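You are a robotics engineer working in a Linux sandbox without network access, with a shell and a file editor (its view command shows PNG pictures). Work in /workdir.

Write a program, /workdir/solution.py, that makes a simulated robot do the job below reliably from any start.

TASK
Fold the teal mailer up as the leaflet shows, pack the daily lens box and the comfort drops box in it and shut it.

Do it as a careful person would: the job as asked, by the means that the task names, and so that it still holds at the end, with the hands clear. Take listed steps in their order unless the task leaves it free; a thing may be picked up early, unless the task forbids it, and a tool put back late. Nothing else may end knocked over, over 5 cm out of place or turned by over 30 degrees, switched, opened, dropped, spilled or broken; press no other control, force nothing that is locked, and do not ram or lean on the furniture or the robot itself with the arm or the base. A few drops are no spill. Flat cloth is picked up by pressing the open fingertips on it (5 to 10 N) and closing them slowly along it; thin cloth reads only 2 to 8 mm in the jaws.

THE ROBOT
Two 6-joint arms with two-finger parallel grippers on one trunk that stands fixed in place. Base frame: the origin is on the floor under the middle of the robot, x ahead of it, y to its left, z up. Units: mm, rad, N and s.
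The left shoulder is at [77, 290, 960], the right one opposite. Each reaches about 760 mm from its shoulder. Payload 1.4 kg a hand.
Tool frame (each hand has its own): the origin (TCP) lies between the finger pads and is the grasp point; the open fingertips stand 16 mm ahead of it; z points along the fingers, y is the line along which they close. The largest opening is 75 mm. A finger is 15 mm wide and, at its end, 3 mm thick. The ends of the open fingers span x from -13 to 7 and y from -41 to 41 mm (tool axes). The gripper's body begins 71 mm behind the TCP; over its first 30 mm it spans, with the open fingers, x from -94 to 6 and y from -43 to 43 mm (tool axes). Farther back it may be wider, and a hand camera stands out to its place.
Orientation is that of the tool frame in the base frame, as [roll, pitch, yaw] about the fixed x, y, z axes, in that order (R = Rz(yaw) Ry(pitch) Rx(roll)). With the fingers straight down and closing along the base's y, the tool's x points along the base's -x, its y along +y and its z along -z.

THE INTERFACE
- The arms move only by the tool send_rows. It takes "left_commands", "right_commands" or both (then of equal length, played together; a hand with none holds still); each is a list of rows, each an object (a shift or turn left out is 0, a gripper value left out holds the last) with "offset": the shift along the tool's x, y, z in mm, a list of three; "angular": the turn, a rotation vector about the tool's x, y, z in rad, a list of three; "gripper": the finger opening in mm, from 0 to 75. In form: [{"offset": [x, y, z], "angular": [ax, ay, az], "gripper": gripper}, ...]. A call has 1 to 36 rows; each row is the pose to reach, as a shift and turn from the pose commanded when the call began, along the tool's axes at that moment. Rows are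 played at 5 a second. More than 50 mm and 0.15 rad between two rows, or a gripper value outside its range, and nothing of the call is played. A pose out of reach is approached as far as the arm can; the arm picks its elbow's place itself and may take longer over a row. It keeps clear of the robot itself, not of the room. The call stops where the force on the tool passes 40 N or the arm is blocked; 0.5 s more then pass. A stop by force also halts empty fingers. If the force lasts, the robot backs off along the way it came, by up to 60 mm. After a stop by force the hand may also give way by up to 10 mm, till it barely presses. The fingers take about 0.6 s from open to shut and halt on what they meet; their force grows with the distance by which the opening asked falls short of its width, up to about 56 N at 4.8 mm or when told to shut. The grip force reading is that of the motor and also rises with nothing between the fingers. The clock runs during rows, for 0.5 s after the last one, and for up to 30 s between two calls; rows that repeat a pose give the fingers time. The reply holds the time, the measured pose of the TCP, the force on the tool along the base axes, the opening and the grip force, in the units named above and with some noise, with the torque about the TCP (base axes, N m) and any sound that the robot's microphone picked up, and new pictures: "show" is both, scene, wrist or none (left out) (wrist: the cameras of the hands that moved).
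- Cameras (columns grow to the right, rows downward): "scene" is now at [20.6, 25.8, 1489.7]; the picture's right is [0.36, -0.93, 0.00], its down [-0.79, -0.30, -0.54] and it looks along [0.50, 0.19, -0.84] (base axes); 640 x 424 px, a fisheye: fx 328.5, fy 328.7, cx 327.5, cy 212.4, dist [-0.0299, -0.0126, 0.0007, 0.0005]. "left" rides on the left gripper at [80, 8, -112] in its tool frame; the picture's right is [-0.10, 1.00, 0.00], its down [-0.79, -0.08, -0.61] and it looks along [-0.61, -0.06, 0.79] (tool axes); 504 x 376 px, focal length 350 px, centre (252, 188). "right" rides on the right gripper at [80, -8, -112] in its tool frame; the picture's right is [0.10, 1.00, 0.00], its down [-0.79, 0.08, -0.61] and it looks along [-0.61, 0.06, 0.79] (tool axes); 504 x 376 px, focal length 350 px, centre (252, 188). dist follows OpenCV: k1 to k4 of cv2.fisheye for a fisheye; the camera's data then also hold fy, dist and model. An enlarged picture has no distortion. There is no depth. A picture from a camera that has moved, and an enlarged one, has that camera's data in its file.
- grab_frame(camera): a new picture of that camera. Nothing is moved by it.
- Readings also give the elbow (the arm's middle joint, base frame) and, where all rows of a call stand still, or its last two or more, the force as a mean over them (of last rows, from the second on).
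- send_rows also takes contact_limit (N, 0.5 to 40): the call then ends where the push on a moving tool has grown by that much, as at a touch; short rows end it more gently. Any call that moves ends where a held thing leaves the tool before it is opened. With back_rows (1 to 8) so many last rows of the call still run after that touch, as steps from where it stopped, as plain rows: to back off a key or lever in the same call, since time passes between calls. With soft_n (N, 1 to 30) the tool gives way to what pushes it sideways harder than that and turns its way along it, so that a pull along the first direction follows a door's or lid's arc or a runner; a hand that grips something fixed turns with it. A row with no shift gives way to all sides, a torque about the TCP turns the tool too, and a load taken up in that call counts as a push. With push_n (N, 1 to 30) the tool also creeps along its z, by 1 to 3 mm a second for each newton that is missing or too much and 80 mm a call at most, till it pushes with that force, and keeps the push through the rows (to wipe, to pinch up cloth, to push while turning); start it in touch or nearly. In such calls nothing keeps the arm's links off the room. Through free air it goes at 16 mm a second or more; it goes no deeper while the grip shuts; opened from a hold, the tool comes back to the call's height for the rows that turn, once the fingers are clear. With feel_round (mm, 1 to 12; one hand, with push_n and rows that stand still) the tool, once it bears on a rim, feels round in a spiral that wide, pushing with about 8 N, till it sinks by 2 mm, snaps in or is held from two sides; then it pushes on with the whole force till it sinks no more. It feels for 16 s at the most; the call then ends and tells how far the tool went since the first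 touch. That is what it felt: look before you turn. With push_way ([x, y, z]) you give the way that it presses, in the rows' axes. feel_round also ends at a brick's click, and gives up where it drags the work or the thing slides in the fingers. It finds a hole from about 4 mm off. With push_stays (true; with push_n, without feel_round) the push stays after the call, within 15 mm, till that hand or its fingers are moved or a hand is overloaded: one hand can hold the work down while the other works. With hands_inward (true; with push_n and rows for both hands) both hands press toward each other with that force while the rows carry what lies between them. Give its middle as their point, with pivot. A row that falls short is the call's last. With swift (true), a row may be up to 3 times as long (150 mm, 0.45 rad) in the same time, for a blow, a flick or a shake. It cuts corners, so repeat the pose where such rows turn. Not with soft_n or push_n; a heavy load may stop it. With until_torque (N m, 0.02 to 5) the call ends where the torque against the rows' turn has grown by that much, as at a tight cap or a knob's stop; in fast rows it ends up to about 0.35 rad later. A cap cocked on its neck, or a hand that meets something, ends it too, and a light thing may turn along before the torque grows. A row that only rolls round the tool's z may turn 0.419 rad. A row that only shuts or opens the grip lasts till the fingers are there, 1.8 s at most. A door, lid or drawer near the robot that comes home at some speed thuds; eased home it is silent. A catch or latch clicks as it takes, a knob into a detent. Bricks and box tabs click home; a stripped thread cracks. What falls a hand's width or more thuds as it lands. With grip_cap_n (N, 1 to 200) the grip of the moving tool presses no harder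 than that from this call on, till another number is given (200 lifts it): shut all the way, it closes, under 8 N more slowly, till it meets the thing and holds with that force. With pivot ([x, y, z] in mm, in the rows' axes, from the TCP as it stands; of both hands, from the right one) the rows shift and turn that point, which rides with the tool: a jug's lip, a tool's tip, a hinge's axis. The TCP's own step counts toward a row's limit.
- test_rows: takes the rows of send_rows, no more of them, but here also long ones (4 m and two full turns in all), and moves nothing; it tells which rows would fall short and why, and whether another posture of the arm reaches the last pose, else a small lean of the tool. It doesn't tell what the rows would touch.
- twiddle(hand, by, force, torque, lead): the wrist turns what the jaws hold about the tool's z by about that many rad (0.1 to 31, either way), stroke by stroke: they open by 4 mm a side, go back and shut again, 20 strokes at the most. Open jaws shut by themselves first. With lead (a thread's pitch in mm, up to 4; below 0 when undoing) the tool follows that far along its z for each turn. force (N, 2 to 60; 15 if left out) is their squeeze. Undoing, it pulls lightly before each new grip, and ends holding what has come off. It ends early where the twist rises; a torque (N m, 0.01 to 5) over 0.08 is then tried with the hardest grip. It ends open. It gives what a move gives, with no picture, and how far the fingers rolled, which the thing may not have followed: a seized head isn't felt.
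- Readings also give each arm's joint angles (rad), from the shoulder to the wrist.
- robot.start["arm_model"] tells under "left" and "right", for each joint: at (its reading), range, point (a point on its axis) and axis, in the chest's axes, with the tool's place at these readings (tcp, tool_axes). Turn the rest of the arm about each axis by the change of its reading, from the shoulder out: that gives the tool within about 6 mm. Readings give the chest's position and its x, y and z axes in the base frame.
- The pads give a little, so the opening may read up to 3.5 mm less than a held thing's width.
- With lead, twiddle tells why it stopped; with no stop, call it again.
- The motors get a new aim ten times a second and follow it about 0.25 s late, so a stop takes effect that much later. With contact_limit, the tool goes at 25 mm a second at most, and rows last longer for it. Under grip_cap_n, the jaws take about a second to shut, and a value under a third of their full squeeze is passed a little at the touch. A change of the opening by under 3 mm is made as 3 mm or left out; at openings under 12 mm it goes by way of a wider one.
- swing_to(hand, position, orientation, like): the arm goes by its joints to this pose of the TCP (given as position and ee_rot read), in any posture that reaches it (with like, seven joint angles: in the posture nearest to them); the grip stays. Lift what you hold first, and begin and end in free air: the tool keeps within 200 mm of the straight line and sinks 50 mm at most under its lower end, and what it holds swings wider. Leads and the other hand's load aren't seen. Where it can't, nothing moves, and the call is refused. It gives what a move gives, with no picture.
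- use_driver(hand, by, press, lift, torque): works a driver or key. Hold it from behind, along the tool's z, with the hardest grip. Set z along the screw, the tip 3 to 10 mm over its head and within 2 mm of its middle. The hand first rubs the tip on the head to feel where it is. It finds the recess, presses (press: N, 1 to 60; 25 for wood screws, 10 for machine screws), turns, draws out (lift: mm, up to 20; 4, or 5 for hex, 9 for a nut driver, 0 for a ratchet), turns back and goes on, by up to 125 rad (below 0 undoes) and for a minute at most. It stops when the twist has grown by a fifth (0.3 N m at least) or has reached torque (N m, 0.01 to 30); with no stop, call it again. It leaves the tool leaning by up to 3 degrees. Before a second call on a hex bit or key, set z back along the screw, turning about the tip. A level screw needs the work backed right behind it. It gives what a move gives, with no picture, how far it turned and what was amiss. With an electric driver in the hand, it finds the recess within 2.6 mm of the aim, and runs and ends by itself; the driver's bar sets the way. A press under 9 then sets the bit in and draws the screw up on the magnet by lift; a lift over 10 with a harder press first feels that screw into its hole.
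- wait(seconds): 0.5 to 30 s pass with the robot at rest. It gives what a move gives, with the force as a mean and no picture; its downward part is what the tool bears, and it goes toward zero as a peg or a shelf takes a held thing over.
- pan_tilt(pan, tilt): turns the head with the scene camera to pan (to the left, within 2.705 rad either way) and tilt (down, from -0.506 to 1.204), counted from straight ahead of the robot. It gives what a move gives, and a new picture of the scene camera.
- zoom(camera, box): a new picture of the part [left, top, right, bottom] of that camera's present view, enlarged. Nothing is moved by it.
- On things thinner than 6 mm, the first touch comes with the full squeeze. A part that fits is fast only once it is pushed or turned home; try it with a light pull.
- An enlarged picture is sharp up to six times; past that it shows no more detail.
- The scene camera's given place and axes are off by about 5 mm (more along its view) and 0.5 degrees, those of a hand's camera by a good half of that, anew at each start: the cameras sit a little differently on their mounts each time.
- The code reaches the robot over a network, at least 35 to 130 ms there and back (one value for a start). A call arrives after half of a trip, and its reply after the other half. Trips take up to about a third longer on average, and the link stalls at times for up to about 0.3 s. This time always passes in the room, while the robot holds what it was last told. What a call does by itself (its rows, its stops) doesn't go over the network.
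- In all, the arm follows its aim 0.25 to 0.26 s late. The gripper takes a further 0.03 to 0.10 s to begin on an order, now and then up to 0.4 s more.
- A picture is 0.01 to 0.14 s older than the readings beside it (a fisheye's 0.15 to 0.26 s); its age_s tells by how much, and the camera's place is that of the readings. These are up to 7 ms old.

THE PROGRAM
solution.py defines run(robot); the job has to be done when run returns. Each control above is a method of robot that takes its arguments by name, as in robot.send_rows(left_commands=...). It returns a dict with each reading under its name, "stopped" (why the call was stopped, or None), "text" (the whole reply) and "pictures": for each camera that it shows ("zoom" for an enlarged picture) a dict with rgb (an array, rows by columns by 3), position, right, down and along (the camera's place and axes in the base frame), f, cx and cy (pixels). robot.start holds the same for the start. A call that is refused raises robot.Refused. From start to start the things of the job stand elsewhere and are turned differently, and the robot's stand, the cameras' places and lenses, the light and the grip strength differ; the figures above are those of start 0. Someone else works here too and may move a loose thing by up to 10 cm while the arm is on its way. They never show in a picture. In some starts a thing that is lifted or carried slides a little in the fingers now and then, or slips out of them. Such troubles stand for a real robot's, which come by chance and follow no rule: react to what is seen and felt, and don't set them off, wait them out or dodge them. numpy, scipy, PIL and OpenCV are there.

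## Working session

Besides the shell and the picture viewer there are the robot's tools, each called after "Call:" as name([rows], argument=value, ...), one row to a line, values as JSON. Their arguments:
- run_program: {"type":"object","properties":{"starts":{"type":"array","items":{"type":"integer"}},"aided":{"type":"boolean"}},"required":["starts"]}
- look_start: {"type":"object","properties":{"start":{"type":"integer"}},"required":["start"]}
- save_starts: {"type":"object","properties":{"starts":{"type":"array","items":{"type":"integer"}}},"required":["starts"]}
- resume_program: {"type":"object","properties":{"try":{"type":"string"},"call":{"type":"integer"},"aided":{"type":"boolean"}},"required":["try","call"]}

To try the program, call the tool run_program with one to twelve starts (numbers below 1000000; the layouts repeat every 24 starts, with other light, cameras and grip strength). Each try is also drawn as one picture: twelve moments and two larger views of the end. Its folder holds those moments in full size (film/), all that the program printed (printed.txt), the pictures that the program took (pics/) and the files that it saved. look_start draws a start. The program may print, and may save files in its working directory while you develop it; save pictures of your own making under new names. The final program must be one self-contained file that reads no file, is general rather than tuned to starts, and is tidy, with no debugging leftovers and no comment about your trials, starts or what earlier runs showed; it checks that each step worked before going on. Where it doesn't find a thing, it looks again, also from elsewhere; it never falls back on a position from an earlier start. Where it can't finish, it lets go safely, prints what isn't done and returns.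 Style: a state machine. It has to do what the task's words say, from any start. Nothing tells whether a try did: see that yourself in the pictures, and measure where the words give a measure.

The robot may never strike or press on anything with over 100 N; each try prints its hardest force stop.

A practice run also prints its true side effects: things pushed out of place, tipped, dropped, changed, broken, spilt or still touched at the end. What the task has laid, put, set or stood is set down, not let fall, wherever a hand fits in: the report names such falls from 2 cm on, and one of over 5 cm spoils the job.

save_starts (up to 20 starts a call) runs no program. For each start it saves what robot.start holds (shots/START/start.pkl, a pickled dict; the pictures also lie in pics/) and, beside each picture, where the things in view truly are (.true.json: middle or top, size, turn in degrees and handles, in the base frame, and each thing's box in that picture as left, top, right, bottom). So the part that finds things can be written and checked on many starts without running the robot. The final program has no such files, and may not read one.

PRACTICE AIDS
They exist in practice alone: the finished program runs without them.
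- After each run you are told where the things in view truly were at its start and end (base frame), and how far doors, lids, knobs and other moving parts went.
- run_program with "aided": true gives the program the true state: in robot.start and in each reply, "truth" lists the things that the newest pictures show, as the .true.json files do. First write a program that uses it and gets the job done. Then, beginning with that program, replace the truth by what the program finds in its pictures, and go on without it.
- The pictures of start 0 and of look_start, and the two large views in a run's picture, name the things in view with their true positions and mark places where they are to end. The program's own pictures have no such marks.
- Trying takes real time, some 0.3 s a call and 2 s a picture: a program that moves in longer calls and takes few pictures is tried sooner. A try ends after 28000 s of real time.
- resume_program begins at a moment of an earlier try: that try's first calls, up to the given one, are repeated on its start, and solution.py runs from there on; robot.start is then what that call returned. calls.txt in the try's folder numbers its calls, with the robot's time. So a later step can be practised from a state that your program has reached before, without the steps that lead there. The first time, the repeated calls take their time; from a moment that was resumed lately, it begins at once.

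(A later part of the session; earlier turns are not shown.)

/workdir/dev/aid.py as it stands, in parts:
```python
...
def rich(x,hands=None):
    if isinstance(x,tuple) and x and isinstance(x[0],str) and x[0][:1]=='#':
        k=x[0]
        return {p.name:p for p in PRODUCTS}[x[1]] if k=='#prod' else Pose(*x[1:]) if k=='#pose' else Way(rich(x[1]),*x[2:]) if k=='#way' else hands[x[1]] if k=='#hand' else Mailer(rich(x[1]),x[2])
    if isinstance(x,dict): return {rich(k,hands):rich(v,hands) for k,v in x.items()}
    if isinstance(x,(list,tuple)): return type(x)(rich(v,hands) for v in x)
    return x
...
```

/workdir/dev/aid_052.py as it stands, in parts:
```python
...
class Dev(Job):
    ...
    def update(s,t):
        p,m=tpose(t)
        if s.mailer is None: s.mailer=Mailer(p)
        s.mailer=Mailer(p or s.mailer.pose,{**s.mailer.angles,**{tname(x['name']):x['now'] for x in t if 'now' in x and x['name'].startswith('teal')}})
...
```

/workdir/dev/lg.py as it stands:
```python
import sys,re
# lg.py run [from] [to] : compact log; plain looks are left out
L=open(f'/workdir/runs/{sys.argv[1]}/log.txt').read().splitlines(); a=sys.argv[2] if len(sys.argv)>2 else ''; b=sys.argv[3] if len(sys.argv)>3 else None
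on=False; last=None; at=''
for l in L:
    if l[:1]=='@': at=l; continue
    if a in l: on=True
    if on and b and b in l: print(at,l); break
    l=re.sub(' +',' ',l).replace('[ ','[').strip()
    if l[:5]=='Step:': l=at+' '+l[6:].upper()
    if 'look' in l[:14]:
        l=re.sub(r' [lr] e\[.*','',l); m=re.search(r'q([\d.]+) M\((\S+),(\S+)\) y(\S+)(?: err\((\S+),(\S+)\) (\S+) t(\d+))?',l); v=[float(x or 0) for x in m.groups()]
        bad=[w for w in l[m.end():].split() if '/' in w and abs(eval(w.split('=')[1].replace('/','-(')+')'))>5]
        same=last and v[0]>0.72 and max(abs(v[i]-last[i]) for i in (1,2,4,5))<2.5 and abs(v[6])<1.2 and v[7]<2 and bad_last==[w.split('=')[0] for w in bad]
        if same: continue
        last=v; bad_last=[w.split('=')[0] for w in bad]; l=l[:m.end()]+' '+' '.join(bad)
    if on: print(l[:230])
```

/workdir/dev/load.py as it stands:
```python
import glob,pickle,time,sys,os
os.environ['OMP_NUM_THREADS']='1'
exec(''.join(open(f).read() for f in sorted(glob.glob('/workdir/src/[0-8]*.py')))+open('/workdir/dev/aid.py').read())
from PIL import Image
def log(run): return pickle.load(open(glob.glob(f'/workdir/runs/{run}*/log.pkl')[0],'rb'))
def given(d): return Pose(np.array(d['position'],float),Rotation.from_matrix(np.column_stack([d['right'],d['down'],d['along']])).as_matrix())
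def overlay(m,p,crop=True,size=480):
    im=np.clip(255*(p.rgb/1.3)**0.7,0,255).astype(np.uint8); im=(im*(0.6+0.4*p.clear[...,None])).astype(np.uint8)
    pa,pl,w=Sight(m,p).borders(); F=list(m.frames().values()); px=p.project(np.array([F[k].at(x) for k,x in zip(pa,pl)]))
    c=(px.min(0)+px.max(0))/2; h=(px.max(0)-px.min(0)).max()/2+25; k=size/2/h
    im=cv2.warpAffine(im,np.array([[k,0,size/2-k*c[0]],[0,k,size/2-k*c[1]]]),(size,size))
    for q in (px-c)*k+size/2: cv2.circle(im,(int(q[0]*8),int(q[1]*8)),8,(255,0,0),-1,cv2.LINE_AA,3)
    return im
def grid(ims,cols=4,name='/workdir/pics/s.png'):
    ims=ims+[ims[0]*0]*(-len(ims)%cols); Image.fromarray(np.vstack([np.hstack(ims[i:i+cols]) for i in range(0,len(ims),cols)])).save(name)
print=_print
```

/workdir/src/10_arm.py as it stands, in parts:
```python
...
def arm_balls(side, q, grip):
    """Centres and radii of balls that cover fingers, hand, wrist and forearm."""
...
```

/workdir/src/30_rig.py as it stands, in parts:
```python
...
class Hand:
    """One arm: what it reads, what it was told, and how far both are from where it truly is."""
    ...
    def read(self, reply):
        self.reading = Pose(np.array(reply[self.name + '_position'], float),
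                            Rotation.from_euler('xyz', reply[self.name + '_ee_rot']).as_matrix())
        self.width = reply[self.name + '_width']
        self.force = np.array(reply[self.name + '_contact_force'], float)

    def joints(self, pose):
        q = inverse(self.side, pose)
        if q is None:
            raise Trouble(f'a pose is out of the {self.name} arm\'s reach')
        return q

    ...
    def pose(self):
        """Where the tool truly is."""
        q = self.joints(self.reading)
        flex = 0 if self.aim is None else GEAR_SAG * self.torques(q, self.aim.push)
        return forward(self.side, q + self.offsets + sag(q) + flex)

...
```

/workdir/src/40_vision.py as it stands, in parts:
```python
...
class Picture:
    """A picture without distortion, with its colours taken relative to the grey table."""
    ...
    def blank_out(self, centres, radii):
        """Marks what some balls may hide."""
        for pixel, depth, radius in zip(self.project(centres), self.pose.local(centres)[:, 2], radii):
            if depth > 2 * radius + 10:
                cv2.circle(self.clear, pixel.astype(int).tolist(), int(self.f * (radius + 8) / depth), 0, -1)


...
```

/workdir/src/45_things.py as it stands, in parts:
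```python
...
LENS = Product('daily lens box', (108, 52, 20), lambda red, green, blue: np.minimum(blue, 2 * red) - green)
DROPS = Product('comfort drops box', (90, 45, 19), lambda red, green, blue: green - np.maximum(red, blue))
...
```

Call:
run_program(starts=[0,1,3,11], aided=true)

```text
start 0: the program ran to its end; ended at 170 s after 233 calls; force stops 0; side effects: none; picture: runs/059_start0/film.png
truly, at the start (base frame, mm): teal mailer middle [461.0, -58.0, 741.0], turned -86.0 degrees; daily lens box middle [450.0, 282.0, 750.0], turned 140.0 degrees; teal mailer inside top [465.0, -57.0, 743.0], turned -86.0 degrees; comfort drops box middle [468.0, -362.0, 749.0], turned -164.0 degrees; teal mailer left front ear middle [370.0, 45.0, 741.0], turned to -0.0 degrees (shut 90.0, open 0.0); teal mailer left inner wall middle [448.0, 131.0, 741.0], turned to 0.0 degrees (shut 90.0, open 0.0); teal mailer left wall top middle [450.0, 97.0, 741.0], turned to 0.0 degrees (shut 90.0, open 0.0); teal mailer left outer wall middle [453.0, 62.0, 741.0], turned to -0.0 degrees (shut 90.0, open 0.0); teal mailer front wall middle [376.0, -63.0, 741.0], turned to 0.0 degrees (shut 90.0, open 0.0); teal mailer left back ear middle [537.0, 56.0, 741.0], turned to 0.0 degrees (shut 90.0, open 0.0); mailing box middle [617.0, -518.0, 770.0], turned 155.0 degrees; teal mailer back wall middle [546.0, -52.0, 741.0], turned to -0.0 degrees (shut 90.0, open 0.0); teal mailer right front ear middle [384.0, -172.0, 741.0], turned to -0.0 degrees (shut 90.0, open 0.0); teal mailer left lid wing middle [623.0, 53.0, 741.0], turned to 0.0 degrees (shut 90.0, open 0.0); teal mailer right inner wall middle [473.0, -246.0, 741.0], turned to 0.0 degrees (shut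 90.0, open 0.0); teal mailer right outer wall middle [469.0, -177.0, 741.0], turned to -0.0 degrees (shut 90.0, open 0.0)
truly, at the end (base frame, mm): teal mailer middle [461.0, -58.0, 741.0], turned -86.0 degrees; daily lens box middle [450.0, 282.0, 750.0], turned 140.0 degrees; teal mailer inside top [465.0, -57.0, 743.0], turned -86.0 degrees; comfort drops box middle [468.0, -362.0, 749.0], turned -164.0 degrees; teal mailer right inner wall middle [473.0, -246.0, 741.0], turned to 0.0 degrees (shut 90.0, open 0.0); teal mailer right front ear middle [384.0, -172.0, 741.0], turned to -0.0 degrees (shut 90.0, open 0.0); teal mailer right wall top middle [471.0, -212.0, 741.0], turned to 0.0 degrees (shut 90.0, open 0.0); mailing box middle [617.0, -518.0, 770.0], turned 155.0 degrees; teal mailer right outer wall middle [469.0, -177.0, 741.0], turned to -0.0 degrees (shut 90.0, open 0.0); teal mailer left inner wall middle [448.0, 131.0, 741.0], turned to 0.0 degrees (shut 90.0, open 0.0); orange t-shirt middle [652.0, 387.0, 768.0], its own corners (two of the hem, then the upper outer ends) [[589.0, 405.0, 742.0], [618.0, 318.0, 742.0], [648.0, 291.0, 741.0], [608.0, 469.0, 741.0]], the middle of its top edge [752.0, 366.0, 742.0], 20% lying open
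truly, parts that move: teal mailer left front ear turns from 90 (shut) to 0 (open) degrees: -0 at the start, -0 to -0 on the way, -0 at the end; teal mailer left inner wall turns from 90 (shut) to 0 (open) degrees: 0 at the start, 0 to 0 on the way, 0 at the end; teal mailer left wall top turns from 90 (shut) to 0 (open) degrees: 0 at the start, 0 to 0 on the way, 0 at the end; teal mailer left outer wall turns from 90 (shut) to 0 (open) degrees: -0 at the start, -0 to -0 on the way, -0 at the end; teal mailer front wall turns from 90 (shut) to 0 (open) degrees: 0 at the start, 0 to 0 on the way, 0 at the end; teal mailer left back ear turns from 90 (shut) to 0 (open) degrees: 0 at the start, 0 to 0 on the way, 0 at the end; teal mailer back wall turns from 90 (shut) to 0 (open) degrees: -0 at the start, -0 to -0 on the way, -0 at the end; teal mailer right front ear turns from 90 (shut) to 0 (open) degrees: -0 at the start, -0 to -0 on the way, -0 at the end
Trouble: the daily lens box is not where it was
Trouble: the daily lens box is not where it was
Trouble: the daily lens box is not where it was
Trouble: the daily lens box is not where it was
Not done: lay the daily lens box aside and what comes after it.

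start 1: the program ran to its end; ended at 1211 s after 1480 calls; force stops 0; side effects: none; picture: runs/059_start1/film.png
truly, at the start (base frame, mm): teal mailer middle [483.0, -112.0, 741.0], turned -118.0 degrees; daily lens box middle [498.0, 208.0, 750.0], turned 85.0 degrees; teal mailer inside top [487.0, -114.0, 743.0], turned -118.0 degrees; comfort drops box middle [438.0, -487.0, 749.0], turned -11.0 degrees; teal mailer right front ear middle [358.0, -169.0, 741.0], turned to -0.0 degrees (shut 90.0, open 0.0); teal mailer right wall top middle [411.0, -249.0, 741.0], turned to 0.0 degrees (shut 90.0, open 0.0); teal mailer right inner wall middle [395.0, -279.0, 741.0], turned to 0.0 degrees (shut 90.0, open 0.0); teal mailer right outer wall middle [427.0, -218.0, 741.0], turned to -0.0 degrees (shut 90.0, open 0.0); teal mailer front wall middle [408.0, -72.0, 741.0], turned to 0.0 degrees (shut 90.0, open 0.0); teal mailer right back ear middle [507.0, -247.0, 741.0], turned to 0.0 degrees (shut 90.0, open 0.0); teal mailer back wall middle [559.0, -152.0, 741.0], turned to -0.0 degrees (shut 90.0, open 0.0); teal mailer right lid wing middle [586.0, -280.0, 741.0], turned to 0.0 degrees (shut 90.0, open 0.0); teal mailer left front ear middle [460.0, 23.0, 741.0], turned to -0.0 degrees (shut 90.0, open 0.0); teal mailer left outer wall middle [539.0, -6.0, 741.0], turned to -0.0 degrees (shut 90.0, open 0.0); teal mailer lid middle [633.0, -191.0, 741.0], turned to -0.0 degrees (shut 90.0, open 0.0); orange t-shirt middle [652.0, 337.0, 768.0], its own corners (two of the hem, then the upper outer ends) [[589.0, 355.0, 742.0], [618.0, 268.0, 742.0], [648.0, 241.0, 741.0], [608.0, 419.0, 741.0]], the middle of its top edge [752.0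, 316.0, 742.0], 20% lying open
truly, at the end (base frame, mm): teal mailer middle [389.0, -44.0, 741.0], turned -90.0 degrees; daily lens box middle [371.0, 339.0, 750.0], turned -179.0 degrees; teal mailer inside top [393.0, -44.0, 743.0], turned -90.0 degrees; comfort drops box middle [438.0, -487.0, 749.0], turned -11.0 degrees; teal mailer right inner wall middle [389.0, -234.0, 742.0], turned to 0.2 degrees (shut 90.0, open 0.0); teal mailer right wall top middle [389.0, -199.0, 742.0], turned to -0.0 degrees (shut 90.0, open 0.0); teal mailer right lid wing middle [430.0, -135.0, 841.0], turned to 54.0 degrees (shut 90.0, open 0.0); teal mailer right outer wall middle [389.0, -164.0, 742.0], turned to 0.3 degrees (shut 90.0, open 0.0); teal mailer right back ear middle [435.0, -139.0, 778.0], turned to 66.5 degrees (shut 90.0, open 0.0); teal mailer left inner wall middle [389.0, 98.0, 793.0], turned to 38.9 degrees (shut 90.0, open 0.0); teal mailer tuck flap middle [414.0, -44.0, 921.0], turned to 5.6 degrees (shut 90.0, open 0.0); orange t-shirt middle [652.0, 337.0, 768.0], its own corners (two of the hem, then the upper outer ends) [[589.0, 355.0, 742.0], [618.0, 268.0, 742.0], [648.0, 241.0, 741.0], [608.0, 419.0, 741.0]], the middle of its top edge [752.0, 316.0, 742.0], 20% lying open; teal mailer front wall middle [332.0, -44.0, 773.0], turned to 84.7 degrees (shut 90.0, open 0.0)
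truly, parts that move: teal mailer right front ear turns from 90 (shut) to 0 (open) degrees: -0 at the start, -18.3 to 162.4 on the way, 78.1 at the end; teal mailer right wall top turns from 90 (shut) to 0 (open) degrees: 0 at the start, -0.3 to 0.2 on the way, -0 at the end; teal mailer right inner wall turns from 90 (shut) to 0 (open) degrees: 0 at the start, 0 to 0.3 on the way, 0.2 at the end; teal mailer right outer wall turns from 90 (shut) to 0 (open) degrees: -0 at the start, -0 to 4.1 on the way, 0.3 at the end; teal mailer front wall turns from 90 (shut) to 0 (open) degrees: 0 at the start, -3.4 to 143.1 on the way, 84.7 at the end; teal mailer right back ear turns from 90 (shut) to 0 (open) degrees: 0 at the start, -5.4 to 152.8 on the way, 66.5 at the end; teal mailer back wall turns from 90 (shut) to 0 (open) degrees: -0 at the start, -0.7 to 103.4 on the way, 66.8 at the end; teal mailer right lid wing turns from 90 (shut) to 0 (open) degrees: 0 at the start, -0.1 to 90.5 on the way, 54 at the end
Trouble: the daily lens box is not where it was
Trouble: the blank would not come to the table's edge
Trouble: the blank would not come to the table's edge
Trouble: the blank would not come to the table's edge
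Trouble: the mailer has been moved
Not done: fold the right ears in and what comes after it.

start 3: the program ran to its end; ended at 205 s after 267 calls; force stops 0; side effects: none; picture: runs/059_start3/film.png
truly, at the start (base frame, mm): teal mailer middle [421.0, -84.0, 741.0], turned -86.0 degrees; daily lens box middle [383.0, 257.0, 750.0], turned -1.0 degrees; teal mailer inside top [425.0, -84.0, 743.0], turned -86.0 degrees; comfort drops box middle [427.0, -413.0, 749.0], turned 107.0 degrees; teal mailer right front ear middle [344.0, -198.0, 741.0], turned to -0.0 degrees (shut 90.0, open 0.0); teal mailer right outer wall middle [429.0, -204.0, 741.0], turned to -0.0 degrees (shut 90.0, open 0.0); teal mailer right wall top middle [431.0, -239.0, 741.0], turned to 0.0 degrees (shut 90.0, open 0.0); teal mailer left inner wall middle [409.0, 104.0, 741.0], turned to 0.0 degrees (shut 90.0, open 0.0); teal mailer right inner wall middle [434.0, -273.0, 741.0], turned to 0.0 degrees (shut 90.0, open 0.0); teal mailer left front ear middle [330.0, 19.0, 741.0], turned to -0.0 degrees (shut 90.0, open 0.0); teal mailer left wall top middle [411.0, 70.0, 741.0], turned to 0.0 degrees (shut 90.0, open 0.0); teal mailer left outer wall middle [413.0, 35.0, 741.0], turned to -0.0 degrees (shut 90.0, open 0.0); teal mailer front wall middle [336.0, -90.0, 741.0], turned to 0.0 degrees (shut 90.0, open 0.0); teal mailer right back ear middle [512.0, -187.0, 741.0], turned to 0.0 degrees (shut 90.0, open 0.0); teal mailer left back ear middle [498.0, 30.0, 741.0], turned to 0.0 degrees (shut 90.0, open 0.0); teal mailer back wall middle [507.0, -79.0, 741.0], turned to -0.0 degrees (shut 90.0, open 0.0)
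truly, at the end (base frame, mm): teal mailer middle [421.0, -84.0, 741.0], turned -86.0 degrees; daily lens box middle [367.0, 328.0, 750.0], turned 0.0 degrees; teal mailer inside top [425.0, -84.0, 743.0], turned -86.0 degrees; comfort drops box middle [427.0, -413.0, 749.0], turned 107.0 degrees; teal mailer right inner wall middle [434.0, -273.0, 741.0], turned to 0.0 degrees (shut 90.0, open 0.0); teal mailer right wall top middle [431.0, -239.0, 741.0], turned to 0.0 degrees (shut 90.0, open 0.0); teal mailer right front ear middle [344.0, -198.0, 741.0], turned to -0.0 degrees (shut 90.0, open 0.0); teal mailer right outer wall middle [429.0, -204.0, 741.0], turned to -0.0 degrees (shut 90.0, open 0.0); orange t-shirt middle [602.0, 387.0, 768.0], its own corners (two of the hem, then the upper outer ends) [[539.0, 405.0, 742.0], [568.0, 318.0, 742.0], [598.0, 291.0, 741.0], [558.0, 469.0, 741.0]], the middle of its top edge [702.0, 366.0, 742.0], 20% lying open; mailing box middle [631.0, -524.0, 770.0], turned -49.0 degrees; teal mailer right back ear middle [512.0, -187.0, 741.0], turned to 0.0 degrees (shut 90.0, open 0.0); teal mailer left inner wall middle [409.0, 104.0, 741.0], turned to 0.0 degrees (shut 90.0, open 0.0); teal mailer front wall middle [336.0, -90.0, 741.0], turned to 0.0 degrees (shut 90.0, open 0.0)
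truly, parts that move: teal mailer right front ear turns from 90 (shut) to 0 (open) degrees: -0 at the start, -0 to -0 on the way, -0 at the end; teal mailer right outer wall turns from 90 (shut) to 0 (open) degrees: -0 at the start, -0 to -0 on the way, -0 at the end; teal mailer right wall top turns from 90 (shut) to 0 (open) degrees: 0 at the start, 0 to 0 on the way, 0 at the end; teal mailer left inner wall turns from 90 (shut) to 0 (open) degrees: 0 at the start, 0 to 0 on the way, 0 at the end; teal mailer right inner wall turns from 90 (shut) to 0 (open) degrees: 0 at the start, 0 to 0 on the way, 0 at the end; teal mailer left front ear turns from 90 (shut) to 0 (open) degrees: -0 at the start, -0 to -0 on the way, -0 at the end; teal mailer left wall top turns from 90 (shut) to 0 (open) degrees: 0 at the start, 0 to 0 on the way, 0 at the end; teal mailer left outer wall turns from 90 (shut) to 0 (open) degrees: -0 at the start, -0 to -0 on the way, -0 at the end
Trouble: the comfort drops box is not where it was
Trouble: the comfort drops box is not where it was
Trouble: the comfort drops box is not where it was
Trouble: the comfort drops box is not where it was
Not done: lay the comfort drops box aside and what comes after it.

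start 11: the program ran to its end; ended at 421 s after 543 calls; force stops 0; side effects: none; picture: runs/059_start11/film.png
truly, at the start (base frame, mm): teal mailer middle [413.0, 138.0, 741.0], turned -85.0 degrees; daily lens box middle [445.0, 401.0, 750.0], turned 125.0 degrees; teal mailer inside top [417.0, 139.0, 743.0], turned -85.0 degrees; comfort drops box middle [424.0, -233.0, 749.0], turned -119.0 degrees; teal mailer right front ear middle [339.0, 22.0, 741.0], turned to -0.0 degrees (shut 90.0, open 0.0); teal mailer right inner wall middle [430.0, -50.0, 741.0], turned to 0.0 degrees (shut 90.0, open 0.0); teal mailer right wall top middle [427.0, -16.0, 741.0], turned to 0.0 degrees (shut 90.0, open 0.0); teal mailer right outer wall middle [424.0, 19.0, 741.0], turned to -0.0 degrees (shut 90.0, open 0.0); teal mailer front wall middle [328.0, 131.0, 741.0], turned to 0.0 degrees (shut 90.0, open 0.0); teal mailer right back ear middle [506.0, 37.0, 741.0], turned to 0.0 degrees (shut 90.0, open 0.0); teal mailer left inner wall middle [396.0, 327.0, 741.0], turned to 0.0 degrees (shut 90.0, open 0.0); teal mailer left front ear middle [320.0, 239.0, 741.0], turned to -0.0 degrees (shut 90.0, open 0.0); teal mailer left wall top middle [399.0, 292.0, 741.0], turned to 0.0 degrees (shut 90.0, open 0.0); teal mailer back wall middle [498.0, 146.0, 741.0], turned to -0.0 degrees (shut 90.0, open 0.0); teal mailer left outer wall middle [402.0, 258.0, 741.0], turned to -0.0 degrees (shut 90.0, open 0.0); teal mailer right lid wing middle [591.0, 53.0, 741.0], turned to 0.0 degrees (shut 90.0, open 0.0)
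truly, at the end (base frame, mm): teal mailer middle [342.0, 42.0, 741.0], turned -91.0 degrees; daily lens box middle [350.0, 427.0, 750.0], turned 179.0 degrees; teal mailer inside top [346.0, 42.0, 743.0], turned -91.0 degrees; comfort drops box middle [334.0, -339.0, 749.0], turned 179.0 degrees; teal mailer left inner wall middle [344.0, 231.0, 742.0], turned to -0.0 degrees (shut 90.0, open 0.0); teal mailer left wall top middle [344.0, 196.0, 742.0], turned to 0.1 degrees (shut 90.0, open 0.0); teal mailer left outer wall middle [344.0, 162.0, 742.0], turned to 0.0 degrees (shut 90.0, open 0.0); teal mailer left front ear middle [259.0, 151.0, 743.0], turned to 1.3 degrees (shut 90.0, open 0.0); orange t-shirt middle [602.0, 537.0, 768.0], its own corners (two of the hem, then the upper outer ends) [[539.0, 555.0, 742.0], [567.0, 468.0, 742.0], [598.0, 441.0, 741.0], [558.0, 619.0, 741.0]], the middle of its top edge [701.0, 516.0, 742.0], 20% lying open; teal mailer left back ear middle [419.0, 150.0, 763.0], turned to 0.0 degrees (shut 90.0, open 0.0); teal mailer right inner wall middle [340.0, -147.0, 742.0], turned to -0.0 degrees (shut 90.0, open 0.0); teal mailer left lid wing middle [480.0, 140.0, 823.0], turned to 0.0 degrees (shut 90.0, open 0.0); teal mailer right wall top middle [341.0, -113.0, 742.0], turned to 0.1 degrees (shut 90.0, open 0.0); teal mailer right outer wall middle [341.0, -78.0, 742.0], turned to 0.0 degrees (shut 90.0, open 0.0); mailing box middle [644.0, -346.0, 770.0], turned 11.0 degrees; teal mailer right front ear middle [257.0, -66.0, 742.0], turned to 0.0 degrees (shut 90.0, open 0.0)
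truly, parts that move: teal mailer right front ear turns from 90 (shut) to 0 (open) degrees: -0 at the start, -0 to -0 on the way, 0 at the end; teal mailer right inner wall turns from 90 (shut) to 0 (open) degrees: 0 at the start, 0 to 0 on the way, -0 at the end; teal mailer right wall top turns from 90 (shut) to 0 (open) degrees: 0 at the start, 0 to 0.1 on the way, 0.1 at the end; teal mailer right outer wall turns from 90 (shut) to 0 (open) degrees: -0 at the start, -0.2 to -0 on the way, 0 at the end; teal mailer front wall turns from 90 (shut) to 0 (open) degrees: 0 at the start, -3.2 to 2.5 on the way, 1.3 at the end; teal mailer right back ear turns from 90 (shut) to 0 (open) degrees: 0 at the start, 0 to 0 on the way, 0 at the end; teal mailer left inner wall turns from 90 (shut) to 0 (open) degrees: 0 at the start, 0 to 0 on the way, -0 at the end; teal mailer left front ear turns from 90 (shut) to 0 (open) degrees: -0 at the start, -0 to 1.6 on the way, 1.3 at the end
Trouble: the daily lens box is not where it was
Trouble: the daily lens box is not where it was
Trouble: the blank would not come to the table's edge
Trouble: a move was stopped: stopped in row 19 (left hand): the arm was blocked (arm near the robot's body); the commanded pose is now the measured one
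Trouble: a move would fall short: left hand would fall short: row 19 (row 19: the arm would meet the robot's body; short by 8.0 mm and 0.035 rad; no clear postu
Trouble: a move would fall short: left hand would fall short: row 19 (row 19: the arm would meet the robot's body; short by 8.0 mm and 0.035 rad; no clear postu
Trouble: a move would fall short: left hand would fall short: row 19 (row 19: the arm would meet the robot's body; short by 8.0 mm and 0.035 rad; no clear postu
Not done: fold the front wall up and what comes after it.
```

```bash
cd /workdir; python3 dev/lg.py 059_start0 | head -24; echo; python3 dev/lg.py 059_start3 | head -30
```

```text
@1 [0] t=1.3 SURVEY THE TABLE
[1] look q0.87 M(458,-56) y4 err(-3,2) -0.3 t0 
cal 20 [[7, -8, -5, -22, 35, 34], [-9, -4, -9, -16, -15, 26]]
[5] look q0.87 M(465,-57) y4 err(4,1) -0.3 t0 
[7] find daily (456,283) y139 true (450,282,750) y140 t0
[8] find comfo none true (468,-362,749) y-164 t0
[9] find comfo none true (468,-362,749) y-164 t0
[10] find comfo (473,-362) y-164 true (468,-362,749) y-164 t0
@133 [11] t=104.5 LAY THE DAILY LENS BOX ASIDE
[13] find daily (444,294) y140 true (450,282,750) y140 t0
[14] find daily none true (450,282,750) y140 t0
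from [('move_aside', 1645), ('pick_up', 1609), ('under_hand', 1596)]
Trouble: the daily lens box is not where it was
at l e[1 0 1] F[0 0 -1] w74.7
[15] trouble: M(461,-58,741) y4 t0 | l e[1 0 1] F[0 0 -1] w74.7
@158 [20] t=121.2 LAY THE DAILY LENS BOX ASIDE
[22] find daily (442,295) y140 true (450,282,750) y140 t0
[23] find daily (456,286) y143 true (450,282,750) y140 t0
from [('move_aside', 1645), ('pick_up', 1609), ('under_hand', 1596)]
Trouble: the daily lens box is not where it was
at l e[-1 1 0] F[0 0 -3] w74.7
[24] trouble: M(461,-58,741) y4 t0 | l e[-1 1 0] F[0 0 -3] w74.7
@183 [29] t=137.5 LAY THE DAILY LENS BOX ASIDE
[31] find daily (446,292) y140 true (450,282,750) y140 t0

@1 [0] t=1.4 SURVEY THE TABLE
[1] look q0.89 M(420,-89) y4 err(-1,-5) -0.0 t0 
cal 20 [[-20, 13, -22, 100, -15, -97], [-8, 8, -12, 66, -29, -16]]
[5] look q0.88 M(405,-82) y4 err(-16,2) 0.1 t0 
[7] find daily (366,260) y-0 true (383,257,750) y-1 t0
[8] find comfo (414,-410) y108 true (427,-413,749) y107 t0
@137 [9] t=115.1 LAY THE DAILY LENS BOX ASIDE
[11] find daily (362,265) y0 true (383,257,750) y-1 t0
[12] find daily (364,265) y-0 true (383,257,750) y-1 t0
[14] grip none true [21 -7 11] t0 l e[1 0 -1] F[1 -1 0] w51.1
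[15] grip none true [19 -8 10] t0 l e[2 1 -1] F[1 0 -3] w51.1
[16] grip none true [21 -8 10] t0 l e[1 2 -1] F[3 0 -2] w51.1
. down l e[0 0 1] F[0 0 2] w51.1
[18] find daily (349,330) y-0 true (367,328,750) y0 t0
@181 [20] t=145.6 LAY THE COMFORT DROPS BOX ASIDE
[22] find comfo none true (427,-413,749) y107 t0
from [('move_aside', 1645), ('pick_up', 1606), ('under_hand', 1596)]
Trouble: the comfort drops box is not where it was
at r e[-1 0 -2] F[-3 0 1] w74.9
[23] trouble: M(421,-84,741) y4 t0 | r e[-1 0 -2] F[-3 0 1] w74.9
@197 [28] t=156.3 LAY THE COMFORT DROPS BOX ASIDE
[30] find comfo (406,-403) y108 true (427,-413,749) y107 t0
[31] find comfo (410,-411) y107 true (427,-413,749) y107 t0
[32] find comfo none true (427,-413,749) y107 t0
from [('move_aside', 1645), ('pick_up', 1613), ('under_hand', 1596)]
Trouble: the comfort drops box is not where it was
at r e[1 0 1] F[-3 2 2] w74.9
[33] trouble: M(421,-84,741) y4 t0 | r e[1 0 1] F[-3 2 2] w74.9
[37] find comfo (413,-410) y107 true (427,-413,749) y107 t0
@223 [38] t=174.4 LAY THE COMFORT DROPS BOX ASIDE
```

```bash
cd /workdir; python3 dev/lg.py 059_start11 | cut -c1-200 | head -70
```

```text
@1 [0] t=1.4 SURVEY THE TABLE
[1] look q0.90 M(416,132) y5 err(3,-6) -0.3 t0 
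cal 20 [[-11, -15, 5, 5, 12, -53], [10, 1, -18, -21, -24, -25]]
[5] look q0.90 M(412,145) y6 err(-1,7) 1.0 t0 
[7] find daily (441,409) y126 true (445,401,750) y125 t0
[8] find comfo (430,-225) y-119 true (424,-233,749) y-119 t0
@134 [9] t=100.3 LAY THE DAILY LENS BOX ASIDE
[12] find daily none true (445,401,750) y125 t0
from [('move_aside', 1645), ('pick_up', 1609), ('under_hand', 1596)]
Trouble: the daily lens box is not where it was
at l e[0 0 0] F[-2 0 -1] w75.1
[13] trouble: M(413,138,741) y5 t0 | l e[0 0 0] F[-2 0 -1] w75.1
[17] find comfo (428,-227) y-118 true (424,-233,749) y-119 t0
@159 [18] t=115.7 LAY THE DAILY LENS BOX ASIDE
[20] find daily (434,418) y125 true (445,401,750) y125 t0
[22] find daily none true (445,401,750) y125 t0
from [('move_aside', 1645), ('pick_up', 1613), ('under_hand', 1596)]
Trouble: the daily lens box is not where it was
at l e[0 0 0] F[-4 0 1] w75.1
[23] trouble: M(413,138,741) y5 t0 | l e[0 0 0] F[-4 0 1] w75.1
[26] find daily (440,409) y126 true (445,401,750) y125 t0
@181 [28] t=131.4 LAY THE DAILY LENS BOX ASIDE
[33] grip none true [12 0 10] t0 l e[1 1 0] F[-2 -1 2] w51.0
[34] grip none true [11 -2 9] t0 l e[2 2 -1] F[1 -1 -3] w51.0
[35] grip none true [7 -9 9] t1 l e[0 2 0] F[3 1 -1] w51.0
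. down l e[1 0 1] F[-2 -1 1] w51.0
[37] find daily (344,433) y180 true (350,427,750) y179 t0
@225 [39] t=159.9 LAY THE COMFORT DROPS BOX ASIDE
[40] find comfo (430,-223) y-119 true (424,-233,749) y-119 t0
[41] find comfo (430,-228) y-118 true (424,-233,749) y-119 t0
[44] grip none true [-10 3 10] t0 r e[1 0 0] F[-3 0 1] w43.8
[45] grip none true [-11 2 9] t0 r e[0 0 0] F[0 0 -3] w43.8
[46] grip none true [-9 -5 9] t0 r e[1 -1 1] F[2 0 -2] w43.8
. down r e[1 0 0] F[-1 0 3] w43.8
[49] find comfo (342,-333) y180 true (334,-339,749) y179 t0
@271 [50] t=190.4 RAISE THE BACK WALL
[52] look q0.94 M(358,82) y4 err(-1,7) 1.0 t0 
[53] look q0.93 M(341,63) y2 err(1,6) 1.1 t0 
[59] look q0.93 M(340,62) y1 err(1,6) 1.5 t0 
from [('raise_back_wall', 1309), ('bring_to_edge', 1289)]
Trouble: the blank would not come to the table's edge
at l e[2 1 1] F[-1 0 -2] w0.0 r e[4 4 0] F[0 0 -1] w0.0
[61] trouble: M(337,54,742) y0 t0 | l e[2 1 1] F[-1 0 -2] w0.0 r e[4 4 0] F[0 0 -1] w0.0
@336 [66] t=240.3 RAISE THE BACK WALL
[70] look q0.93 M(337,57) y1 err(1,6) 1.2 t0 
[71] look q0.96 M(333,52) y1 err(1,6) 1.3 t0 
[72] look q0.93 M(331,48) y2 err(1,6) 0.7 t0 
[74] tipped: M(326,42,767) y1 t16 front=-3 | l e[1 0 0] F[-2 0 4] w0.0 P[0 0 -3] r e[2 0 1] F[-1 0 2] w75.1
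[75] look q0.83 M(331,52) y3 err(2,6) 1.4 t6 
[76] rolled: M(332,45,741) y3 t0 Rw=4 back=102 lid=6 | l e[1 -2 0] F[-3 2 26] w0.0 P[0 0 -15] r e[4 -2 2] F[2 1 -2] w29.9
@414 [80] t=309.7 FOLD THE FRONT WALL UP
[83] look q0.93 M(339,52) y2 err(1,7) 0.8 t0 
[84] look q0.93 M(342,51) y1 err(1,6) 0.9 t0 
[86] look q0.92 M(345,51) y0 err(1,6) 1.3 t0 
[87] look q0.95 M(345,52) y0 err(1,7) 1.3 t0 
STOP stopped in row 19 (left hand): the arm was blocked (arm near the robot
from [('crease_front_wall', 1383), ('hover', 1214), ('travel', 1204), ('travel', 561)]
Trouble: a move was stopped: stopped in row 19 (left hand): the arm was blocked (arm near the robot's body); the commanded pose is now the measured one
at l e[0 0 0] F[-1 1 -1] w75.1 r e[0 0 0] F[1 -1 12] w0.0
[88] trouble: M(344,45,741) y-1 t0 Rw=4 back=45 | l e[0 0 0] F[-1 1 -1] w75.1 r e[0 0 0] F[1 -1 12] w0.0
[89] look q0.95 M(345,51) y0 err(1,7) 1.2 t0 
[90] look q0.95 M(345,51) y0 err(1,7) 1.3 t0 
@477 [93] t=364.6 FOLD THE FRONT WALL UP
[94] look q0.96 M(345,51) y0 err(1,7) 1.3 t0 
from [('crease_front_wall', 1383), ('hover', 1214), ('travel', 1204), ('travel', 561)]
Trouble: a move would fall short: left hand would fall short: row 19 (row 19: the arm would meet the robot's body; short by 8.0 mm and 0.035 rad; no clear posture reaches the last pose from here; it d
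at r e[-3 -5 -7] F[1 2 27] w0.0 P[0 0 -25]
[95] trouble: M(344,44,741) y-1 t0 Rw=4 back=44 | r e[-3 -5 -7] F[1 2 27] w0.0 P[0 0 -25]
[96] look q0.95 M(344,50) y0 err(1,7) 1.3 t0 
[97] look q0.95 M(344,50) y0 err(1,7) 1.3 t0 
```

```bash
cd /workdir; python3 dev/lg.py 059_start1 'RAISE THE' | cut -c1-190 | head -90
```

```text
(no output)
```

```bash
cd /workdir; python3 dev/lg.py 059_start1 'raise the' | cut -c1-190 | grep -v '^at \|^from\|trouble:' | head -75
```

```text
@205 [30] t=147.1 RAISE THE BACK WALL
[32] look q0.97 M(413,-73) y-6 err(-2,-7) 0.2 t0 
[33] look q0.99 M(397,-57) y-4 err(-3,-5) -0.7 t0 
Trouble: the blank would not come to the table's edge
@268 [46] t=195.7 RAISE THE BACK WALL
[49] look q0.97 M(390,-54) y-2 err(-3,-5) 0.0 t0 
[50] look q0.95 M(387,-53) y-1 err(-3,-5) 0.0 t0 
[56] look q0.93 M(383,-49) y-0 err(-2,-5) -0.3 t0 
Trouble: the blank would not come to the table's edge
@329 [62] t=237.2 RAISE THE BACK WALL
Trouble: the blank would not come to the table's edge
@388 [78] t=277.7 RAISE THE BACK WALL
[88] look q0.93 M(380,-50) y-0 err(-3,-5) -0.3 t0 
[90] tipped: M(378,-45,771) y0 t18 front=-3 | l e[0 0 -2] F[-2 1 1] w75.0 r e[0 -1 -1] F[-1 -2 6] w0.0 P[0 0 -3]
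[91] look q0.90 M(376,-51) y-1 err(-2,-4) -2.1 t13 
[92] rolled: M(384,-46,741) y-1 t0 Lw=6 back=103 lid=6 | l e[3 2 0] F[2 0 -2] w29.9 r e[0 3 0] F[-1 -1 20] w0.0 P[0 0 -15]
[93] look q0.96 M(381,-51) y-2 err(-3,-5) -0.5 t0 
@484 [96] t=356.7 FOLD THE FRONT WALL UP
[97] look q0.93 M(381,-51) y-2 err(-3,-5) -0.6 t0 Lw=0/6
[98] hooked: M(384,-46,741) y-1 t0 Lw=6 back=45 | l e[-1 6 -6] F[1 -1 27] w0.0 P[0 0 -25] r e[0 1 0] F[-2 -2 3] w75.0
[99] over: M(384,-46,741) y-1 t0 Lfe=-15 Lw=6 Rfe=-15 back=45 front=142 | l e[-2 4 -7] F[3 -2 25] w0.0 P[-3 0 -25] r e[-20 -8 -9] F[-9 -1 10] w31.2 P[7 2 -8]
[100] look q0.98 M(382,-50) y-1 err(-2,-4) -0.4 t0 
@555 [103] t=420.2 FOLD THE BACK WALL UP
[105] over: M(384,-46,742) y-1 t0 Lfe=-7 Lw=6 Rbe=-2 Rfe=-7 front=85 lid=14 | l e[1 0 2] F[1 1 3] w0.0 r e[1 0 2] F[0 -2 27] w74.8 P[0 0 -16]
@589 [109] t=466.0 FOLD THE LEFT EARS IN
[110] look q0.94 M(381,-50) y-1 err(-3,-5) -0.3 t0 Lw=0/6
. pinched r e[-1 -1 0] F[-1 0 0] w2.1
[111] look q0.91 M(384,-49) y-1 err(-3,-5) -0.2 t0 
[112] over: M(387,-44,742) y-1 t0 Lbe=146 Lfe=-7 Lw=6 Rfe=-7 back=66 front=86 | l e[0 2 0] F[0 0 0] w0.0 P[3 -2 -3] r e[2 -2 -1] F[-1 0 23] w2.1 P[0 0 -20]
[113] over: M(387,-45,742) y-1 t0 Lbe=86 Lfe=150 Rfe=-7 back=66 front=86 | l e[-2 2 -1] F[-2 2 2] w0.0 P[-1 0 0] r e[2 -2 -1] F[-1 0 24] w2.1 P[0 0 -20]
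@678 [117] t=549.8 FOLD THE BACK WALL UP
[119] over: M(387,-43,741) y0 t0 Lbe=86 Lfe=87 Lw=6 Rfe=-7 front=85 lid=78 | l e[-1 1 1] F[1 2 3] w0.0 r e[0 0 2] F[1 -4 28] w74.5 P[0 0 -16]
[120] look q0.75 M(384,-47) y-1 err(-3,-5) -0.6 t0 lid=0/47 Lw=0/6
@712 [123] t=594.3 FOLD THE RIGHT EARS IN
[124] look q0.79 M(409,-85) y2 err(-3,-6) -0.1 t0 back=113/82 lid=0/47 Lw=0/6
Trouble: the mailer has been moved
[127] look q0.78 M(409,-84) y2 err(-3,-5) -0.2 t0 lid=0/47
@727 [130] t=608.9 BRING THE MAILER WITHIN REACH
[131] look q0.87 M(409,-84) y2 err(-3,-5) -0.2 t0 back=112/78 lid=0/44
. pinched r e[0 0 0] F[1 1 -1] w2.2
[132] look q0.78 M(389,-51) y-1 err(-3,-5) -0.6 t0 
@754 [135] t=632.6 FOLD THE RIGHT EARS IN
[136] look q0.81 M(389,-51) y-1 err(-3,-5) -0.6 t0 back=110/76 lid=0/44 Lw=0/6
. pinched l e[0 1 -1] F[2 -1 -1] w2.2
[137] look q0.79 M(393,-53) y-0 err(-2,-5) -0.2 t0 back=110/76 lid=0/44 Lw=0/6
[138] over: M(405,-36,746) y7 t5 Lbe=86 Lfe=87 Rbe=117 Rfe=-7 Rw=72 back=69 front=91 | l e[5 4 -2] F[0 2 24] w2.5 P[0 0 -20] r e[2 2 3] F[0 -2 0] w0.0 P[2 4 -1]
[139] over: M(402,-38,742) y4 t0 Lbe=86 Lfe=87 Rbe=70 Rfe=162 Rw=42 back=74 front=86 | l e[4 4 -2] F[-1 2 25] w2.3 P[0 0 -20] r e[0 -1 -1] F[6 -2 -1] w0.0 P[-2 1 0]
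[140] look q0.78 M(397,-50) y1 err(-3,-4) -0.4 t0 Rbe=33/70 Rw=0/42
@843 [143] t=716.3 FOLD THE RIGHT EARS IN
[144] look q0.83 M(397,-50) y1 err(-3,-4) -0.3 t0 back=104/74 lid=0/38 Lw=0/6 Rw=0/42
. pinched l e[0 0 0] F[0 1 0] w2.2
[145] look q0.80 M(400,-50) y1 err(-3,-5) -0.0 t0 back=104/74 lid=0/38 Lw=0/6 Rbe=27/70
[146] over: M(403,-45,742) y2 t0 Lbe=86 Lfe=87 Rbe=152 Rfe=102 Rw=90 back=62 front=86 lid=38 | l e[2 1 0] F[-2 0 24] w2.2 P[0 0 -20] r e[6 0 4] F[4 -2 -2] w0.0 P[1 2 -1]
[147] look q0.77 M(400,-50) y1 err(-3,-5) 0.1 t0 Rw=0/52
@902 [150] t=769.5 ROLL THE LEFT SIDE WALL IN
[151] look q0.88 M(400,-50) y1 err(-3,-5) 0.2 t0 back=98/68 lid=0/38 Rw=0/52
. pinched r e[3 2 2] F[-3 -1 1] w2.2
[152] under: M(401,-51,806) y1 t14 Lbe=86 Lfe=87 Rbe=89 Rfe=90 Rw=52 back=69 front=59 | l e[-2 0 0] F[3 1 -2] w0.0 r e[-3 -3 -3] F[2 1 -1] w2.2
[153] look q0.71 M(404,-49) y1 err(-2,-3) 0.0 t0 back=98/69 lid=0/38 Lo=0/13 Lt=0/7 Li=0/6 Rw=0/52
[154] look1 q0.70 M(404,-50) y1 err(-2,-4) -0.2 t0 back=98/69 lid=0/38 Lo=0/13 Lt=0/7 Li=0/6 Rw=0/52
[155] 90: M(406,-46,742) y1 t0 Lbe=87 Lfe=89 Li=5 Lo=84 Lt=6 Lw=6 Rbe=89 Rfe=90 Rw=52 front=87 | l e[-1 0 0] F[-2 2 -1] w0.0 P[1 -1 -1] r e[1 -1 0] F[-2 3 24] w2.2 P[0 0 -20]
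[156] 180: M(406,-46,741) y1 t0 Lbe=100 Lfe=91 Li=21 Lo=90 Lt=70 Lw=6 Rbe=89 Rfe=90 front=87 lid=39 | l e[-1 4 -2] F[-2 5 6] w46.7 P[0 -1 -4] r e[1 -1 0] F[-2 2 25] w2.2 P[0 0 -20]
[157] look q0.96 M(403,-52) y0 err(-3,-5) -0.5 t0 lid=0/39 Lbe=88/101 Lo=71/90 Lt=60/71 Lw=0/6 Rw=0/52
[158] look q0.83 M(413,-47) y8 err(-3,-4) -0.6 t0 Lbe=88/101 Lo=71/90 Lt=60/71 Li=23/17 Lw=0/6 Rfe=91/84 Rbe=92/75 Rw=0/50
[159] 215: M(416,-43,741) y9 t0 Lbe=88 Lfe=89 Li=68 Lo=87 Lt=60 Lw=6 Rbe=75 Rfe=84 Rw=50 front=91 | l e[2 0 0] F[-2 2 2] w43.9 P[1 2 -3] r e[14 3 9] F[7 0 19] w2.0 P[0 0 -14]
[160] 250: M(418,-44,741) y8 t0 Lbe=89 Lfe=89 Li=99 Lo=89 Lt=51 Lw=6 Rbe=75 Rfe=85 Rw=50 front=91 | l e[0 -4 5] F[-9 0 13] w30.2 r e[14 3 9] F[6 -1 18] w2.0 P[0 0 -14]
STOP stopped in row 1 (left hand): the held thing left the tool; the comman
[161] shut: M(418,-44,741) y7 t0 Lbe=90 Lfe=90 Li=118 Lo=90 Lt=51 Lw=6 Rbe=75 Rfe=85 Rw=50 back=67 | l e[5 -3 5] F[-6 -1 13] w16.1 r e[13 3 9] F[7 1 22] w2.0 P[0 0 -14]
[162] shut: M(418,-44,741) y7 t0 Lbe=90 Lfe=90 Li=125 Lo=90 Lt=52 Lw=6 Rbe=75 Rfe=86 Rw=50 back=68 | l e[6 -1 6] F[-8 3 13] w10.8 r e[13 3 8] F[6 1 22] w2.0 P[0 0 -14]
[163] pressed: M(417,-43,741) y8 t0 Lbe=89 Lfe=89 Li=108 Lo=89 Lt=42 Lw=6 Rbe=75 Rfe=85 Rw=50 back=68 | l e[2 -12 7] F[-11 2 35] w32.8 P[0 0 -8] r e[13 4 8] F[6 1 20] w2.0 P[0 0 -14]
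STOP stopped in row 7 (left hand): the held thing left the tool; the comman
[164] look q0.69 M(392,-35) y16 err(-2,-5) -0.8 t0 Lt=64/40 Li=46/71 Rw=0/49
[165] look1 q0.70 M(392,-35) y16 err(-2,-5) -0.8 t0 Lt=80/40 Li=28/71 Rw=0/49
[166] look2 q0.67 M(392,-34) y16 err(-2,-4) -0.8 t0 Lt=77/40 Li=32/71 Rfe=98/78 Rw=0/49
[167] look3 q0.71 M(392,-35) y16 err(-2,-5) -0.7 t0 Lt=65/40 Li=46/71 Rw=0/49
```

```bash
cd /workdir; cat > dev/p1.py <<'E'
exec(open('/workdir/dev/load.py').read())
def dec(e): return dict(e['pic'],rgb=cv2.imdecode(np.frombuffer(e['pic']['rgb'],np.uint8),1)[...,::-1].copy())
def hands(e):
    H={1:Hand('left',1),-1:Hand('right',-1)}
    for k,h in H.items(): vars(h).update(rich(e['state']['hands'][k]))
    return H
def pic(e):
    p=Picture(dec(e),rich(e['cam']))
    for h in hands(e).values(): p.blank_out(*arm_balls(h.side,h.joints(h.pose()),max(h.width,0)))
    return p
E
cat > /tmp/a.py <<'E'
exec(open('/workdir/dev/p1.py').read())
ims=[]
for run,i,pr in (('059_start0',13,LENS),('059_start0',14,LENS),('059_start3',22,DROPS),('059_start3',32,DROPS),('059_start3',15,LENS),('059_start0',8,DROPS)):
    e=log(run)[i]; p=pic(e)
    v=pr.colour(*cv2.split(p.rgb))/(p.rgb.max(2)+0.1); ev=cv2.morphologyEx(np.clip((v-0.17)/0.1,-1,1),cv2.MORPH_CLOSE,np.ones((3,3)))*p.clear
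    a=np.clip(p.rgb*140,0,255).astype(np.uint8); b=np.repeat(((ev+1)*127).astype(np.uint8)[...,None],3,2)
    ims+= [cv2.resize(x,(378,282)) for x in (a,b)]
grid(ims,4)
E
python3 /tmp/a.py
```

```text
(no output)
```

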